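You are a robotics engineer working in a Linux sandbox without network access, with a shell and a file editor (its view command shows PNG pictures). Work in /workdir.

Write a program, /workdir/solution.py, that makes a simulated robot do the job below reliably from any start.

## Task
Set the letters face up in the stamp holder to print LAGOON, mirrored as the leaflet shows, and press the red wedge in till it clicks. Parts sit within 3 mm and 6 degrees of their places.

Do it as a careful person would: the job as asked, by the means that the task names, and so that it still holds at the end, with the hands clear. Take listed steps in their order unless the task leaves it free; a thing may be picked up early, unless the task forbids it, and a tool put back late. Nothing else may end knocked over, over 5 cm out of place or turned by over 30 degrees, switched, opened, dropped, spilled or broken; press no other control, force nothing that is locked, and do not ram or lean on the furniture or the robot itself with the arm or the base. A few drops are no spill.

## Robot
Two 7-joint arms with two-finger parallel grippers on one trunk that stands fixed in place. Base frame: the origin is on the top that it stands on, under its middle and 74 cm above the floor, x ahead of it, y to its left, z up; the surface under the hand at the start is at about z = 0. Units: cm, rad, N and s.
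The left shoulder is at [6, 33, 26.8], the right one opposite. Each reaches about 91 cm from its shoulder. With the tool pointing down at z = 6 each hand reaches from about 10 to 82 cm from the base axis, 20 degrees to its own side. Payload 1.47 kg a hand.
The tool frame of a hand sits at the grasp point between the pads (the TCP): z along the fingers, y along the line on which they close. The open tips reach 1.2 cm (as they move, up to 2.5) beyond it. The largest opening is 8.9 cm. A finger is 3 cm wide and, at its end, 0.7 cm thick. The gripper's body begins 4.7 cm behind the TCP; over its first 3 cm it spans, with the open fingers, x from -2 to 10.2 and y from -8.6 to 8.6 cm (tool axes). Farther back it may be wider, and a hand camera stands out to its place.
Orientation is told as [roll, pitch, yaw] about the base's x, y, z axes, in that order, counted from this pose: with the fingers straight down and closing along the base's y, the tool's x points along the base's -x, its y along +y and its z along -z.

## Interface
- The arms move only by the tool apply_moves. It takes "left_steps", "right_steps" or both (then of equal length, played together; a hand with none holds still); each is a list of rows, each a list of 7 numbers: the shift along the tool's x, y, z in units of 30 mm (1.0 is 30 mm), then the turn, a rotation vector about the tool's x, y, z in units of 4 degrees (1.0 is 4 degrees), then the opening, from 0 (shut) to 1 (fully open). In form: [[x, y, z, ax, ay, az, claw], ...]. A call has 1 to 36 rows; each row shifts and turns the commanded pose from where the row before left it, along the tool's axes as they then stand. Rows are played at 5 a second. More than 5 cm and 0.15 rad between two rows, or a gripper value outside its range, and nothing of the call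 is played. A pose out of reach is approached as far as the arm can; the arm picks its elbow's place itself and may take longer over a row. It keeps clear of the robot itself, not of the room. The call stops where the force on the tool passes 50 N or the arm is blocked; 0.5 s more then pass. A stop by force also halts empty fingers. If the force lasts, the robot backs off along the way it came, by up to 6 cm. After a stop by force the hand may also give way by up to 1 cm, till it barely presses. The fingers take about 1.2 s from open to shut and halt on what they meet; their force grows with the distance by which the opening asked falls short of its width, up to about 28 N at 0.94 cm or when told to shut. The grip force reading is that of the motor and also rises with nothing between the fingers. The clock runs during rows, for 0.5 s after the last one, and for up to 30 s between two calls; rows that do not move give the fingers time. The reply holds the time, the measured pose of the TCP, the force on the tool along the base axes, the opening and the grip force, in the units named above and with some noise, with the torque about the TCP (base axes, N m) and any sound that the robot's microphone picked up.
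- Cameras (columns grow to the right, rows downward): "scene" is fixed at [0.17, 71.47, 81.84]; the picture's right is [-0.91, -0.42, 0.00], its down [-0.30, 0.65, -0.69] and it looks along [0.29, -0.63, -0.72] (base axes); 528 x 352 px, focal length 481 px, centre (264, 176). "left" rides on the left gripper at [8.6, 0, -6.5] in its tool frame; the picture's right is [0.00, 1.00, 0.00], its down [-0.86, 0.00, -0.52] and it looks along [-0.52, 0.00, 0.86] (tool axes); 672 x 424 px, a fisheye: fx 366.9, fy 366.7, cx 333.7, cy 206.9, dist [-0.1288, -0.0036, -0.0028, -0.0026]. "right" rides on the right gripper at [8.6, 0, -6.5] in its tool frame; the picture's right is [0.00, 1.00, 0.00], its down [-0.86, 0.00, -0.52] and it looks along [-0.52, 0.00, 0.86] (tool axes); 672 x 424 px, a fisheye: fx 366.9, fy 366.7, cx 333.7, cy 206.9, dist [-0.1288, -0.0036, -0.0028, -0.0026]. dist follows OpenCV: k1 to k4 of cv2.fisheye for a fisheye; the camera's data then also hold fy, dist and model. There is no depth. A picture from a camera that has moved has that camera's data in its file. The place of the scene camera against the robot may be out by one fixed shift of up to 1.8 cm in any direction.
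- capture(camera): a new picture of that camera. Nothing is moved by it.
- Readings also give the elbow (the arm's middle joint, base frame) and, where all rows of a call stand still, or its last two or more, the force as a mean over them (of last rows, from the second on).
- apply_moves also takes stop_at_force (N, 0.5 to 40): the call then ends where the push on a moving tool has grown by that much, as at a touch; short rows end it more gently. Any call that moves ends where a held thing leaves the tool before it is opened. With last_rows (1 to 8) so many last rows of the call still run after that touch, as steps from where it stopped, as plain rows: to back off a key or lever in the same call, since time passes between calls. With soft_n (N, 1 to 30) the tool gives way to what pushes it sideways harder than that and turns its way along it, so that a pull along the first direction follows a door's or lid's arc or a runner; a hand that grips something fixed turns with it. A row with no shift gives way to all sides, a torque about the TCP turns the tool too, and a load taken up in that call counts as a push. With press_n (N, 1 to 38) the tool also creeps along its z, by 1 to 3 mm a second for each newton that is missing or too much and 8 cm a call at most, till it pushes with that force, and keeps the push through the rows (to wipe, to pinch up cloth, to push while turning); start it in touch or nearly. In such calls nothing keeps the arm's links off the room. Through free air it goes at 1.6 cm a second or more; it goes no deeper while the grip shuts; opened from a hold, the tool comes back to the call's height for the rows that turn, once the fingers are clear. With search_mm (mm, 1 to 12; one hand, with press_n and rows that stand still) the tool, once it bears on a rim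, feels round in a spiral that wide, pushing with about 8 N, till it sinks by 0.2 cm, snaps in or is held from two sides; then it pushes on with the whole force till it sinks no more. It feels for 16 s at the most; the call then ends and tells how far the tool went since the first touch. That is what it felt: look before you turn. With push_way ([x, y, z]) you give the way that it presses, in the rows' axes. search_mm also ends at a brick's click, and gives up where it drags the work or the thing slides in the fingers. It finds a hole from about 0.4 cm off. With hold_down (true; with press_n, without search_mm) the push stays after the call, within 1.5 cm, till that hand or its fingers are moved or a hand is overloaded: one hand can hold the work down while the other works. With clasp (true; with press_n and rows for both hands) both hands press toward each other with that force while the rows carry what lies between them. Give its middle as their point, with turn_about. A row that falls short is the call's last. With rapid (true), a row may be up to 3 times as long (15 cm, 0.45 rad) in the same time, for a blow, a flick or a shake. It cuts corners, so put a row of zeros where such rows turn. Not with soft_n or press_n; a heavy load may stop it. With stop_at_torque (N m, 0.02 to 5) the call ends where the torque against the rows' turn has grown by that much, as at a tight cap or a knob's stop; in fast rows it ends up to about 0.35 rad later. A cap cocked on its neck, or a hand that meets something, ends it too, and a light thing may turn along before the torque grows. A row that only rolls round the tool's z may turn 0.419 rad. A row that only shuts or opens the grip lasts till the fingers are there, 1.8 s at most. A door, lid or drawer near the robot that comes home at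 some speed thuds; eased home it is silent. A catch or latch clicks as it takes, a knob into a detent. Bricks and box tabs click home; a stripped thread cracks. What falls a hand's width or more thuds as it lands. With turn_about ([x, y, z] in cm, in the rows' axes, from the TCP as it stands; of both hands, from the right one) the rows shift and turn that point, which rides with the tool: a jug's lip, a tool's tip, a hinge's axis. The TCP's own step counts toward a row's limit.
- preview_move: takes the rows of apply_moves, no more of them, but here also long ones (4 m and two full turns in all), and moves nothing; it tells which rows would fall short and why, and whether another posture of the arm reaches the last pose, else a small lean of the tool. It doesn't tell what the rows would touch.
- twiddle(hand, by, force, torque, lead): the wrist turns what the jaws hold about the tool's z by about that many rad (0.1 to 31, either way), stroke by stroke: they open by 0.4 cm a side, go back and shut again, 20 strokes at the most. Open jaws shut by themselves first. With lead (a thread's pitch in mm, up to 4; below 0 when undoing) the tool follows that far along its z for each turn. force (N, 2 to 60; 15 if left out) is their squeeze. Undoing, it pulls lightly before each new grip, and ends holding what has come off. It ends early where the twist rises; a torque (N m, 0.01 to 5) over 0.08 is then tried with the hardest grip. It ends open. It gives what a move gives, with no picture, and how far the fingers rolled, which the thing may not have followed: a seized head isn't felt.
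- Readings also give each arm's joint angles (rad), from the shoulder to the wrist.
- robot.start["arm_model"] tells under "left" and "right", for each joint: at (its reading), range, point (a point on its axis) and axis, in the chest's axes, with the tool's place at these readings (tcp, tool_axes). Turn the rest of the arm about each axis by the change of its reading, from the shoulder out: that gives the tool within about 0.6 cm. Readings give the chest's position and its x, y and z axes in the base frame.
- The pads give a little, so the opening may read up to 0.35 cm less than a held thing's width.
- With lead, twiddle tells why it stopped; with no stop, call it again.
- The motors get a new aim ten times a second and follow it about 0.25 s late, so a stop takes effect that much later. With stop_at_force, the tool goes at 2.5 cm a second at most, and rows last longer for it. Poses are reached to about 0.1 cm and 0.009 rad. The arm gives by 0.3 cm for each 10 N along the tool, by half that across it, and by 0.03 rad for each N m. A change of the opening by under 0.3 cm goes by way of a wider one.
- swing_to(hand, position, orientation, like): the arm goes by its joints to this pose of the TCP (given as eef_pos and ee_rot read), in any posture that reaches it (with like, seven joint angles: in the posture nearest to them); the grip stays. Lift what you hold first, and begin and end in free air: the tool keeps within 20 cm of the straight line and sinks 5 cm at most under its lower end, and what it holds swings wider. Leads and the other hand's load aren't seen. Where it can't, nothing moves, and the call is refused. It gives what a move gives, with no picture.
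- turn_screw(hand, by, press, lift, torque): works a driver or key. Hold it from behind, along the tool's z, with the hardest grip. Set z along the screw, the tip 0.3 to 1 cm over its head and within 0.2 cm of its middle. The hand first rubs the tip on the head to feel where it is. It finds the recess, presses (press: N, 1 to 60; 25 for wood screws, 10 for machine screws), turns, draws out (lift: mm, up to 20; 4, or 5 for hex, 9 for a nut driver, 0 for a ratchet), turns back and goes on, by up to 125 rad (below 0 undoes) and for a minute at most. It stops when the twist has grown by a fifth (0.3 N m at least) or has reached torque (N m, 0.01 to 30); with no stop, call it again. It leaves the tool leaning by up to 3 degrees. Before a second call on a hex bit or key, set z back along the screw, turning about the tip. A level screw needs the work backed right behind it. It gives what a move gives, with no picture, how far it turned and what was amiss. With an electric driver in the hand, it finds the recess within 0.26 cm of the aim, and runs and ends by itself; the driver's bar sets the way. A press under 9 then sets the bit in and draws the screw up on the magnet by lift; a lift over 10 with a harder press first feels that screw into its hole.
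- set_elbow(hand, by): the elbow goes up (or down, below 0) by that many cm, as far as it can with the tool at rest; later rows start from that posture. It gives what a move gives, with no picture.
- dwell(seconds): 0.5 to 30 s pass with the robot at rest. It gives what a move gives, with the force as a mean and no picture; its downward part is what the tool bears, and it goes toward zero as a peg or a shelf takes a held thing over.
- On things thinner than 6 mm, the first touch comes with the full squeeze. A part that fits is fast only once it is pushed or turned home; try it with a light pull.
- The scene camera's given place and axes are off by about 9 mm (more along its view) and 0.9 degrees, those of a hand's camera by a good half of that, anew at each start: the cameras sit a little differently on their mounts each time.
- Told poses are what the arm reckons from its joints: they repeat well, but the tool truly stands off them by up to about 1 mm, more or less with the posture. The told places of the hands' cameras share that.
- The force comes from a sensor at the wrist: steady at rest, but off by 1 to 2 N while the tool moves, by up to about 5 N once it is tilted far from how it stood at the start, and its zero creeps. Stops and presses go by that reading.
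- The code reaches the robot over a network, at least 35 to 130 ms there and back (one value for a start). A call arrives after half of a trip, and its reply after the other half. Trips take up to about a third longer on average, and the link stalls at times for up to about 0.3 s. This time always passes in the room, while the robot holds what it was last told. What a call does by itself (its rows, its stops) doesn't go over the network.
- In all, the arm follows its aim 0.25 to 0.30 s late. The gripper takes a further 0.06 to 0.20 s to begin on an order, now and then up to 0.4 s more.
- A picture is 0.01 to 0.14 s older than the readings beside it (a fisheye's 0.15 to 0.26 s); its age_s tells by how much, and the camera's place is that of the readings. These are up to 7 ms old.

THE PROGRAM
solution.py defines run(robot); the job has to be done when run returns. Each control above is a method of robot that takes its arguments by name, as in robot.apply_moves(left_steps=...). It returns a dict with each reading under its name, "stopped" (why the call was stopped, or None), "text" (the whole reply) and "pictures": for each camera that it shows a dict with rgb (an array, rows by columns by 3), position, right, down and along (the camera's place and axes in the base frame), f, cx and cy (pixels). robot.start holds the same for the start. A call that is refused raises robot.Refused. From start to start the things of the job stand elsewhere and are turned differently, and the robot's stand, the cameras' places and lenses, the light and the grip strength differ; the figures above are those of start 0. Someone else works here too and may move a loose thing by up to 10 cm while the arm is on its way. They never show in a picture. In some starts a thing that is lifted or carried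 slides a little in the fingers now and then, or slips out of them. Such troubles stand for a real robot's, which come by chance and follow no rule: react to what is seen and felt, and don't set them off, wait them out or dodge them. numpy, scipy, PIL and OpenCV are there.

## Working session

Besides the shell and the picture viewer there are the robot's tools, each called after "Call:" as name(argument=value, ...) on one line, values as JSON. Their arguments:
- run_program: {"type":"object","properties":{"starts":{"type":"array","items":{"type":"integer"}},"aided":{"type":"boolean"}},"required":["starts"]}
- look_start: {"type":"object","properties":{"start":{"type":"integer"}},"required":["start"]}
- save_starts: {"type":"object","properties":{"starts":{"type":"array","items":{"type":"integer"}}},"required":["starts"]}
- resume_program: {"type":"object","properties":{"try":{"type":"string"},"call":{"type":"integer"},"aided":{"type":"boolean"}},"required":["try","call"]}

Start 0 reads:
time: 0.0
left_eef_pos: [45.78, 46.16, 28.68]
left_ee_rot: [0.0, 0.0, 0.0]
left_wrist_force: [0.0, 0.0, 0.0]
left_ft_torque: [0.0, 0.0, 0.0]
left_finger_gap: 8.88
left_gripper_force: 0.0
left_joint angles: [-1.276, -0.316, 0.843, 2.077, 0.244, 1.286, 2.613]
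left_elbow: [8.1, 26.3, 55.7]
right_eef_pos: [46.22, -1.23, 27.13]
right_ee_rot: [-0.002, 0.002, 0.002]
right_wrist_force: [0.0, 0.0, 0.0]
right_ft_torque: [0.0, 0.0, 0.0]
right_finger_gap: 8.88
right_gripper_force: 0.1
right_joint angles: [0.517, 0.122, 0.162, 1.77, -0.021, 1.253, -2.459]
right_elbow: [13.19, -28.01, 55.3]
chest position: [0.01, 0.01, 26.79]
chest axes: [[1.0, 0.0, 0.0], [0.0, 1.0, 0.0], [0.0, 0.0, 1.0]]
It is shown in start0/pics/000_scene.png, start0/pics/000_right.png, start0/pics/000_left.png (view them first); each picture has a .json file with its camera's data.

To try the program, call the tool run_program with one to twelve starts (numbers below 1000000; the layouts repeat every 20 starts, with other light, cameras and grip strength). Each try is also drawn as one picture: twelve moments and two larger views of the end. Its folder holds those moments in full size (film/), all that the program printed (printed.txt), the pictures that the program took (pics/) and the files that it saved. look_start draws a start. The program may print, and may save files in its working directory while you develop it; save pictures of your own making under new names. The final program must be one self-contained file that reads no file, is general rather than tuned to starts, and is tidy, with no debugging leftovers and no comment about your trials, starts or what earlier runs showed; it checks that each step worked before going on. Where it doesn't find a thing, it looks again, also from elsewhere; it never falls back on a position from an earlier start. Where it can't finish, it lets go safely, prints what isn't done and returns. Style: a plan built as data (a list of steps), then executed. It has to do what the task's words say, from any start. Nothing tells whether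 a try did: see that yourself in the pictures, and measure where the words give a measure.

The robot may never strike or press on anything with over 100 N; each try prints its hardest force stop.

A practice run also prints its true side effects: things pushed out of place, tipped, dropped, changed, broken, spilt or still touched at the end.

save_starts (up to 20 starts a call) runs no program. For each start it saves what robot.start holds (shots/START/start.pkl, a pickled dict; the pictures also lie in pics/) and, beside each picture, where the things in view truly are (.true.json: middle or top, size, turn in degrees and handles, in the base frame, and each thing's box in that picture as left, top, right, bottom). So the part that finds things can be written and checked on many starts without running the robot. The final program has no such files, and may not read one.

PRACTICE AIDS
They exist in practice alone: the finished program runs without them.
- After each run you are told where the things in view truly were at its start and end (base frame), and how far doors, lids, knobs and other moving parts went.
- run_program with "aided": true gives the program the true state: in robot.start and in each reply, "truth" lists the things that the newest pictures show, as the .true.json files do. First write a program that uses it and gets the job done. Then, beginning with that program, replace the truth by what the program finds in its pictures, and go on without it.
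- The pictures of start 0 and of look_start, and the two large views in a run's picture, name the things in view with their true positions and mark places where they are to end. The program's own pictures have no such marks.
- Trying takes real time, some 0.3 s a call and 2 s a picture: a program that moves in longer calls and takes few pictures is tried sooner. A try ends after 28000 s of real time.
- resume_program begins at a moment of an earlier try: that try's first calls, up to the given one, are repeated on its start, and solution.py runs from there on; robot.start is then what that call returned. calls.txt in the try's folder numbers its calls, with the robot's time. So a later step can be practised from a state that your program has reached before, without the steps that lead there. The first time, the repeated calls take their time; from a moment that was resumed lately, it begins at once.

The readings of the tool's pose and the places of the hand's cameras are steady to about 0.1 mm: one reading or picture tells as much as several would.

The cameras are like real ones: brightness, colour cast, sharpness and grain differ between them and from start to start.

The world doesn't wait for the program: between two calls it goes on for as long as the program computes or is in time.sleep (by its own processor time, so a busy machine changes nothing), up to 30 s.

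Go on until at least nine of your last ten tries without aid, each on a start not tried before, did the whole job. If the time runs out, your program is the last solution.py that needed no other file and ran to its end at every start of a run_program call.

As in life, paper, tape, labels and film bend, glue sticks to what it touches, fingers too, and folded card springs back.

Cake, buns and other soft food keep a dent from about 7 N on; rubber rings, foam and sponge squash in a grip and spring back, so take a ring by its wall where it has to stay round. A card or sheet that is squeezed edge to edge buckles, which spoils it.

```bash
cd /workdir; ls -laR . | head -50; cat start0/pics/*.json; nproc; python3 -c "import cv2, scipy, numpy; print(cv2.__version__, scipy.__version__, numpy.__version__)"
```

```text
.:
total 16
drwxr-xr-x  4 agent agent 4096 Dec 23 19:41 .
drwxr-xr-x 22 root  root  4096 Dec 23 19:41 ..
drwxr-xr-x  2 agent agent 4096 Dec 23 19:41 pics
drwxr-xr-x  3 agent agent 4096 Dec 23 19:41 start0

./pics:
total 8
drwxr-xr-x 2 agent agent 4096 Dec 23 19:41 .
drwxr-xr-x 4 agent agent 4096 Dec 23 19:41 ..

./start0:
total 12
drwxr-xr-x 3 agent agent 4096 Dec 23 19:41 .
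drwxr-xr-x 4 agent agent 4096 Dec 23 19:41 ..
drwxr-xr-x 2 agent agent 4096 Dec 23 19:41 pics

./start0/pics:
total 1040
drwxr-xr-x 2 agent agent   4096 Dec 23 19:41 .
drwxr-xr-x 3 agent agent   4096 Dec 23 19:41 ..
-rw-r--r-- 1 agent agent    271 Jan  1  1970 000_left.json
-rw-r--r-- 1 agent agent 399597 Jan  1  1970 000_left.png
-rw-r--r-- 1 agent agent    269 Jan  1  1970 000_right.json
-rw-r--r-- 1 agent agent 363937 Jan  1  1970 000_right.png
-rw-r--r-- 1 agent agent    194 Jan  1  1970 000_scene.json
-rw-r--r-- 1 agent agent 275582 Jan  1  1970 000_scene.png
{"position": [37.11, 46.19, 35.18], "right": [-0.0009, 1.0, 0.0008], "down": [0.8559, 0.0003, 0.5171], "along": [0.5171, 0.0012, -0.8559], "f": 366.9, "cx": 333.7, "cy": 206.9, "fy": 366.7, "dist": [-0.1288, -0.0036, -0.0028, -0.0026], "model": "fisheye", "age_s": 0.194}{"position": [37.6, -1.12, 33.71], "right": [-0.0023, 1.0, -0.0003], "down": [0.8566, 0.0022, 0.516], "along": [0.516, 0.0009, -0.8566], "f": 366.9, "cx": 333.7, "cy": 206.9, "fy": 366.7, "dist": [-0.1288, -0.0036, -0.0028, -0.0026], "model": "fisheye", "age_s": 0.169}{"position": [0.17, 71.47, 81.84], "right": [-0.9093, -0.4162, 0.0], "down": [-0.2997, 0.6547, -0.6939], "along": [0.2888, -0.631, -0.7201], "f": 480.9, "cx": 264.0, "cy": 176.0, "age_s": 0.057}2
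4.12.0 1.16.1 2.3.5
```

View /workdir/start0/pics/000_scene.png

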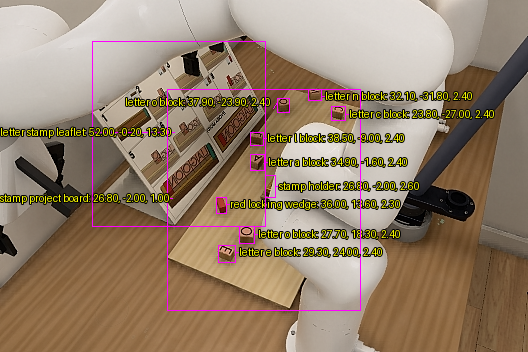

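View /workdir/start0/pics/000_right.png

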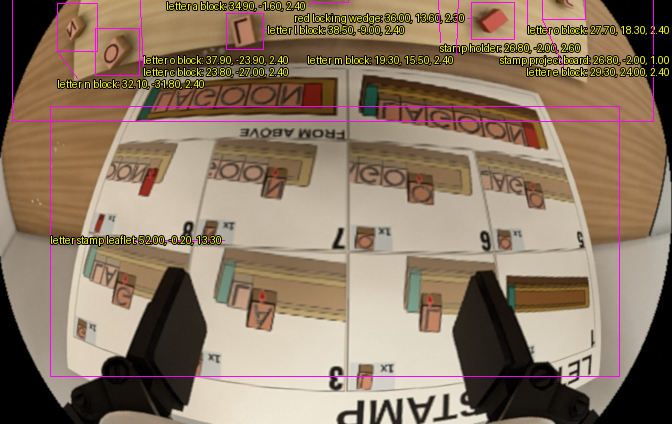

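View /workdir/start0/pics/000_left.png

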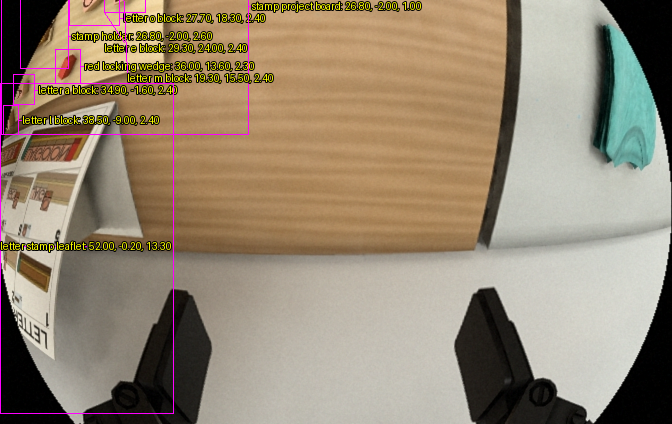

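Call:
save_starts(starts=[0,1,2,3,4,5,6,7,8,9,10,11,12,13,14,15,16,17,18,19])

```text
shots/0: start.pkl, pics/000_scene.true.json, pics/000_right.true.json, pics/000_left.true.json
shots/1: start.pkl, pics/000_scene.true.json, pics/000_right.true.json, pics/000_left.true.json
shots/2: start.pkl, pics/000_scene.true.json, pics/000_right.true.json, pics/000_left.true.json
shots/3: start.pkl, pics/000_scene.true.json, pics/000_right.true.json, pics/000_left.true.json
shots/4: start.pkl, pics/000_scene.true.json, pics/000_right.true.json, pics/000_left.true.json
shots/5: start.pkl, pics/000_scene.true.json, pics/000_right.true.json, pics/000_left.true.json
shots/6: start.pkl, pics/000_scene.true.json, pics/000_right.true.json, pics/000_left.true.json
shots/7: start.pkl, pics/000_scene.true.json, pics/000_right.true.json, pics/000_left.true.json
shots/8: start.pkl, pics/000_scene.true.json, pics/000_right.true.json, pics/000_left.true.json
shots/9: start.pkl, pics/000_scene.true.json, pics/000_right.true.json, pics/000_left.true.json
shots/10: start.pkl, pics/000_scene.true.json, pics/000_right.true.json, pics/000_left.true.json
shots/11: start.pkl, pics/000_scene.true.json, pics/000_right.true.json, pics/000_left.true.json
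shots/12: start.pkl, pics/000_scene.true.json, pics/000_right.true.json, pics/000_left.true.json
shots/13: start.pkl, pics/000_scene.true.json, pics/000_right.true.json, pics/000_left.true.json
shots/14: start.pkl, pics/000_scene.true.json, pics/000_right.true.json, pics/000_left.true.json
shots/15: start.pkl, pics/000_scene.true.json, pics/000_right.true.json, pics/000_left.true.json
shots/16: start.pkl, pics/000_scene.true.json, pics/000_right.true.json, pics/000_left.true.json
shots/17: start.pkl, pics/000_scene.true.json, pics/000_right.true.json, pics/000_left.true.json
shots/18: start.pkl, pics/000_scene.true.json, pics/000_right.true.json, pics/000_left.true.json
shots/19: start.pkl, pics/000_scene.true.json, pics/000_right.true.json, pics/000_left.true.json
```

```bash
cd /workdir; ls -R shots/0; cat shots/0/pics/000_scene.true.json; echo; python3 -c "
import pickle
d=pickle.load(open('shots/0/start.pkl','rb'))
for k,v in d.items():
    if k=='pictures':
        for c,p in v.items(): print(c,{a:(b.shape if a=='rgb' else b) for a,b in p.items()})
    else: print(k, repr(v))
"
```

```text
shots/0:
pics
start.pkl

shots/0/pics:
000_left.json
000_left.png
000_left.true.json
000_right.json
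000_right.png
000_right.true.json
000_scene.json
000_scene.png
000_scene.true.json
{"time_s": 0.0, "things": [{"name": "letter l block", "centre": [38.5, -9.0, 2.4], "size": [1.8, 2.8, 2.5], "yaw": -79.0, "tilt": 0, "foot_top_z": [1.2, 3.7], "box": [250, 132, 263, 145]}, {"name": "letter a block", "centre": [34.9, -1.6, 2.4], "size": [2.1, 2.8, 2.5], "yaw": -3.0, "tilt": 0, "foot_top_z": [1.2, 3.7], "box": [250, 154, 264, 170]}, {"name": "letter o block", "centre": [37.9, -23.9, 2.4], "size": [2.6, 2.8, 2.5], "yaw": 36.0, "tilt": 0, "foot_top_z": [1.2, 3.7], "box": [277, 98, 289, 112]}, {"name": "letter o block", "centre": [27.7, 18.3, 2.4], "size": [2.6, 2.8, 2.5], "yaw": 110.0, "tilt": 0, "foot_top_z": [1.2, 3.7], "box": [239, 226, 254, 243]}, {"name": "letter n block", "centre": [32.1, -31.8, 2.4], "size": [2.0, 2.8, 2.5], "yaw": 125.0, "tilt": 0, "foot_top_z": [1.2, 3.7], "box": [308, 89, 321, 100]}, {"name": "red locking wedge", "centre": [36.0, 13.6, 2.3], "size": [1.4, 2.8, 2.2], "yaw": -136.0, "tilt": 0, "foot_top_z": [1.2, 3.4], "box": [216, 197, 226, 213]}, {"name": "letter stamp leaflet", "centre": [52.0, -0.2, 13.3], "size": [42.0, 19.3, 26.5], "yaw": -92.0, "tilt": 0, "foot_top_z": [0.0, 26.5], "box": [92, 41, 265, 226]}, {"name": "stamp holder", "centre": [26.8, -2.0, 2.6], "size": [17.4, 4.5, 2.8], "yaw": -90.0, "tilt": 0, "foot_top_z": [1.2, 4.0], "box": [265, 175, 275, 197]}, {"name": "stamp project board", "centre": [26.8, -2.0, 1.0], "size": [62.0, 26.0, 2.0], "yaw": -90.0, "tilt": 0, "foot_top_z": [0.0, 2.0], "box": [167, 89, 360, 310]}, {"name": "letter e block", "centre": [29.3, 24.0, 2.4], "size": [1.6, 2.8, 2.5], "yaw": -90.0, "tilt": 0, "foot_top_z": [1.2, 3.7], "box": [218, 245, 235, 262]}, {"name": "letter m block", "centre": [19.3, 15.5, 2.4],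 "size": [2.7, 2.8, 2.5], "yaw": -90.0, "tilt": 0, "foot_top_z": [1.2, 3.7]}, {"name": "letter c block", "centre": [23.8, -27.0, 2.4], "size": [2.2, 2.8, 2.5], "yaw": -90.0, "tilt": 0, "foot_top_z": [1.2, 3.7], "box": [331, 106, 345, 120]}]}
stopped None
text 'time: 0.0\nleft_eef_pos: [45.78, 46.16, 28.68]\nleft_ee_rot: [0.0, 0.0, 0.0]\nleft_wrist_force: [0.0, 0.0, 0.0]\nleft_ft_torque: [0.0, 0.0, 0.0]\nleft_finger_gap: 8.88\nleft_gripper_force: 0.0\nleft_joint angles: [-1.276, -0.316, 0.843, 2.077, 0.244, 1.286, 2.613]\nleft_elbow: [8.1, 26.3, 55.7]\nright_eef_pos: [46.22, -1.23, 27.13]\nright_ee_rot: [-0.002, 0.002, 0.002]\nright_wrist_force: [0.0, 0.0, 0.0]\nright_ft_torque: [0.0, 0.0, 0.0]\nright_finger_gap: 8.88\nright_gripper_force: 0.1\nright_joint angles: [0.517, 0.122, 0.162, 1.77, -0.021, 1.253, -2.459]\nright_elbow: [13.19, -28.01, 55.3]\nchest position: [0.01, 0.01, 26.79]\nchest axes: [[1.0, 0.0, 0.0], [0.0, 1.0, 0.0], [0.0, 0.0, 1.0]]'
time 0.0
left_eef_pos [45.78, 46.16, 28.68]
left_ee_rot [0.0, 0.0, 0.0]
left_wrist_force [0.0, 0.0, 0.0]
left_ft_torque [0.0, 0.0, 0.0]
left_finger_gap 8.88
left_gripper_force 0.0
left_joint angles [-1.276, -0.316, 0.843, 2.077, 0.244, 1.286, 2.613]
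left_elbow [8.1, 26.3, 55.7]
right_eef_pos [46.22, -1.23, 27.13]
right_ee_rot [-0.002, 0.002, 0.002]
right_wrist_force [0.0, 0.0, 0.0]
right_ft_torque [0.0, 0.0, 0.0]
right_finger_gap 8.88
right_gripper_force 0.1
right_joint angles [0.517, 0.122, 0.162, 1.77, -0.021, 1.253, -2.459]
right_elbow [13.19, -28.01, 55.3]
chest position [0.01, 0.01, 26.79]
chest axes [[1.0, 0.0, 0.0], [0.0, 1.0, 0.0], [0.0, 0.0, 1.0]]
scene {'position': array([ 0.17, 71.47, 81.84]), 'right': array([-0.9093, -0.4162,  0.    ]), 'down': array([-0.2997,  0.6547, -0.6939]), 'along': array([ 0.2888, -0.631 , -0.7201]), 'f': 480.9, 'cx': 264.0, 'cy': 176.0, 'age_s': 0.057, 'rgb': (352, 528, 3)}
right {'position': array([37.6 , -1.12, 33.71]), 'right': array([-2.3e-03,  1.0e+00, -3.0e-04]), 'down': array([0.8566, 0.0022, 0.516 ]), 'along': array([ 0.516 ,  0.0009, -0.8566]), 'f': 366.9, 'cx': 333.7, 'cy': 206.9, 'fy': 366.7, 'dist': array([-0.1288, -0.0036, -0.0028, -0.0026]), 'model': 'fisheye', 'age_s': 0.169, 'rgb': (424, 672, 3)}
left {'position': array([37.11, 46.19, 35.18]), 'right': array([-9.e-04,  1.e+00,  8.e-04]), 'down': array([8.559e-01, 3.000e-04, 5.171e-01]), 'along': array([ 0.5171,  0.0012, -0.8559]), 'f': 366.9, 'cx': 333.7, 'cy': 206.9, 'fy': 366.7, 'dist': array([-0.1288, -0.0036, -0.0028, -0.0026]), 'model': 'fisheye', 'age_s': 0.194, 'rgb': (424, 672, 3)}
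arm_model {'left': {'at': [-1.27549, -0.3166, 0.8423, 2.07764, 0.24435, 1.28701, 2.61293], 'range': [[-3.05433, 3.05433], [-2.02458, 2.05949], [-3.05433, 3.05433], [-0.05236, 3.15905], [-3.05433, 3.05433], [-1.65806, 3.10669], [-3.05433, 3.05433]], 'point': [[6.0, 33.0, 0.0], [6.0, 33.0, 0.0], [3.34, 24.27, 27.85], [8.06, 26.31, 28.94], [39.22, 42.33, 26.56], [39.22, 42.33, 26.56], [45.78, 46.16, 16.86]], 'axis': [[0.0, 0.0, -1.0], [-0.9567, 0.2911, 0.0], [0.0906, 0.2979, -0.9503], [-0.4306, 0.8721, 0.2323], [-0.8291, -0.4839, 0.28], [-0.5041, 0.8637, 0.0001], [0.0001, -0.0001, 1.0]], 'slides': [False, False, False, False, False, False, False], 'tcp': [45.78, 46.16, 1.88], 'tool_axes': [[-1.0, 0.0004, 0.0001], [0.0004, 1.0, 0.0001], [-0.0001, 0.0001, -1.0]]}, 'right': {'at': [0.51627, 0.12235, 0.16249, 1.77029, -0.02077, 1.25245, -2.45865], 'range': [[-3.05433, 3.05433], [-2.02458, 2.05949], [-3.05433, 3.05433], [-0.05236, 3.15905], [-3.05433, 3.05433], [-1.65806, 3.10669], [-3.05433, 3.05433]], 'point': [[6.0, -33.0, 0.0], [6.0, -33.0, 0.0], [9.11, -31.24, 29.08], [13.16, -27.96, 28.45], [40.35, -6.0, 25.03], [40.35, -6.0, 25.03], [46.22, -1.21, 15.32]], 'axis': [[0.0, 0.0, 1.0], [-0.4937, 0.8696, 0.0], [0.1061, 0.0602, 0.9925], [-0.6268, 0.779, 0.0197], [0.7356, 0.5999, -0.3146], [-0.632, 0.775, -0.0001], [-0.0013, -0.0011, -1.0]], 'slides': [False, False, False, False, False, False, False], 'tcp': [46.21, -1.22, 0.34], 'tool_axes': [[-1.0, -0.0011, 0.0013], [-0.0011, 1.0, -0.0011], [-0.0013, -0.0011, -1.0]]}}
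```

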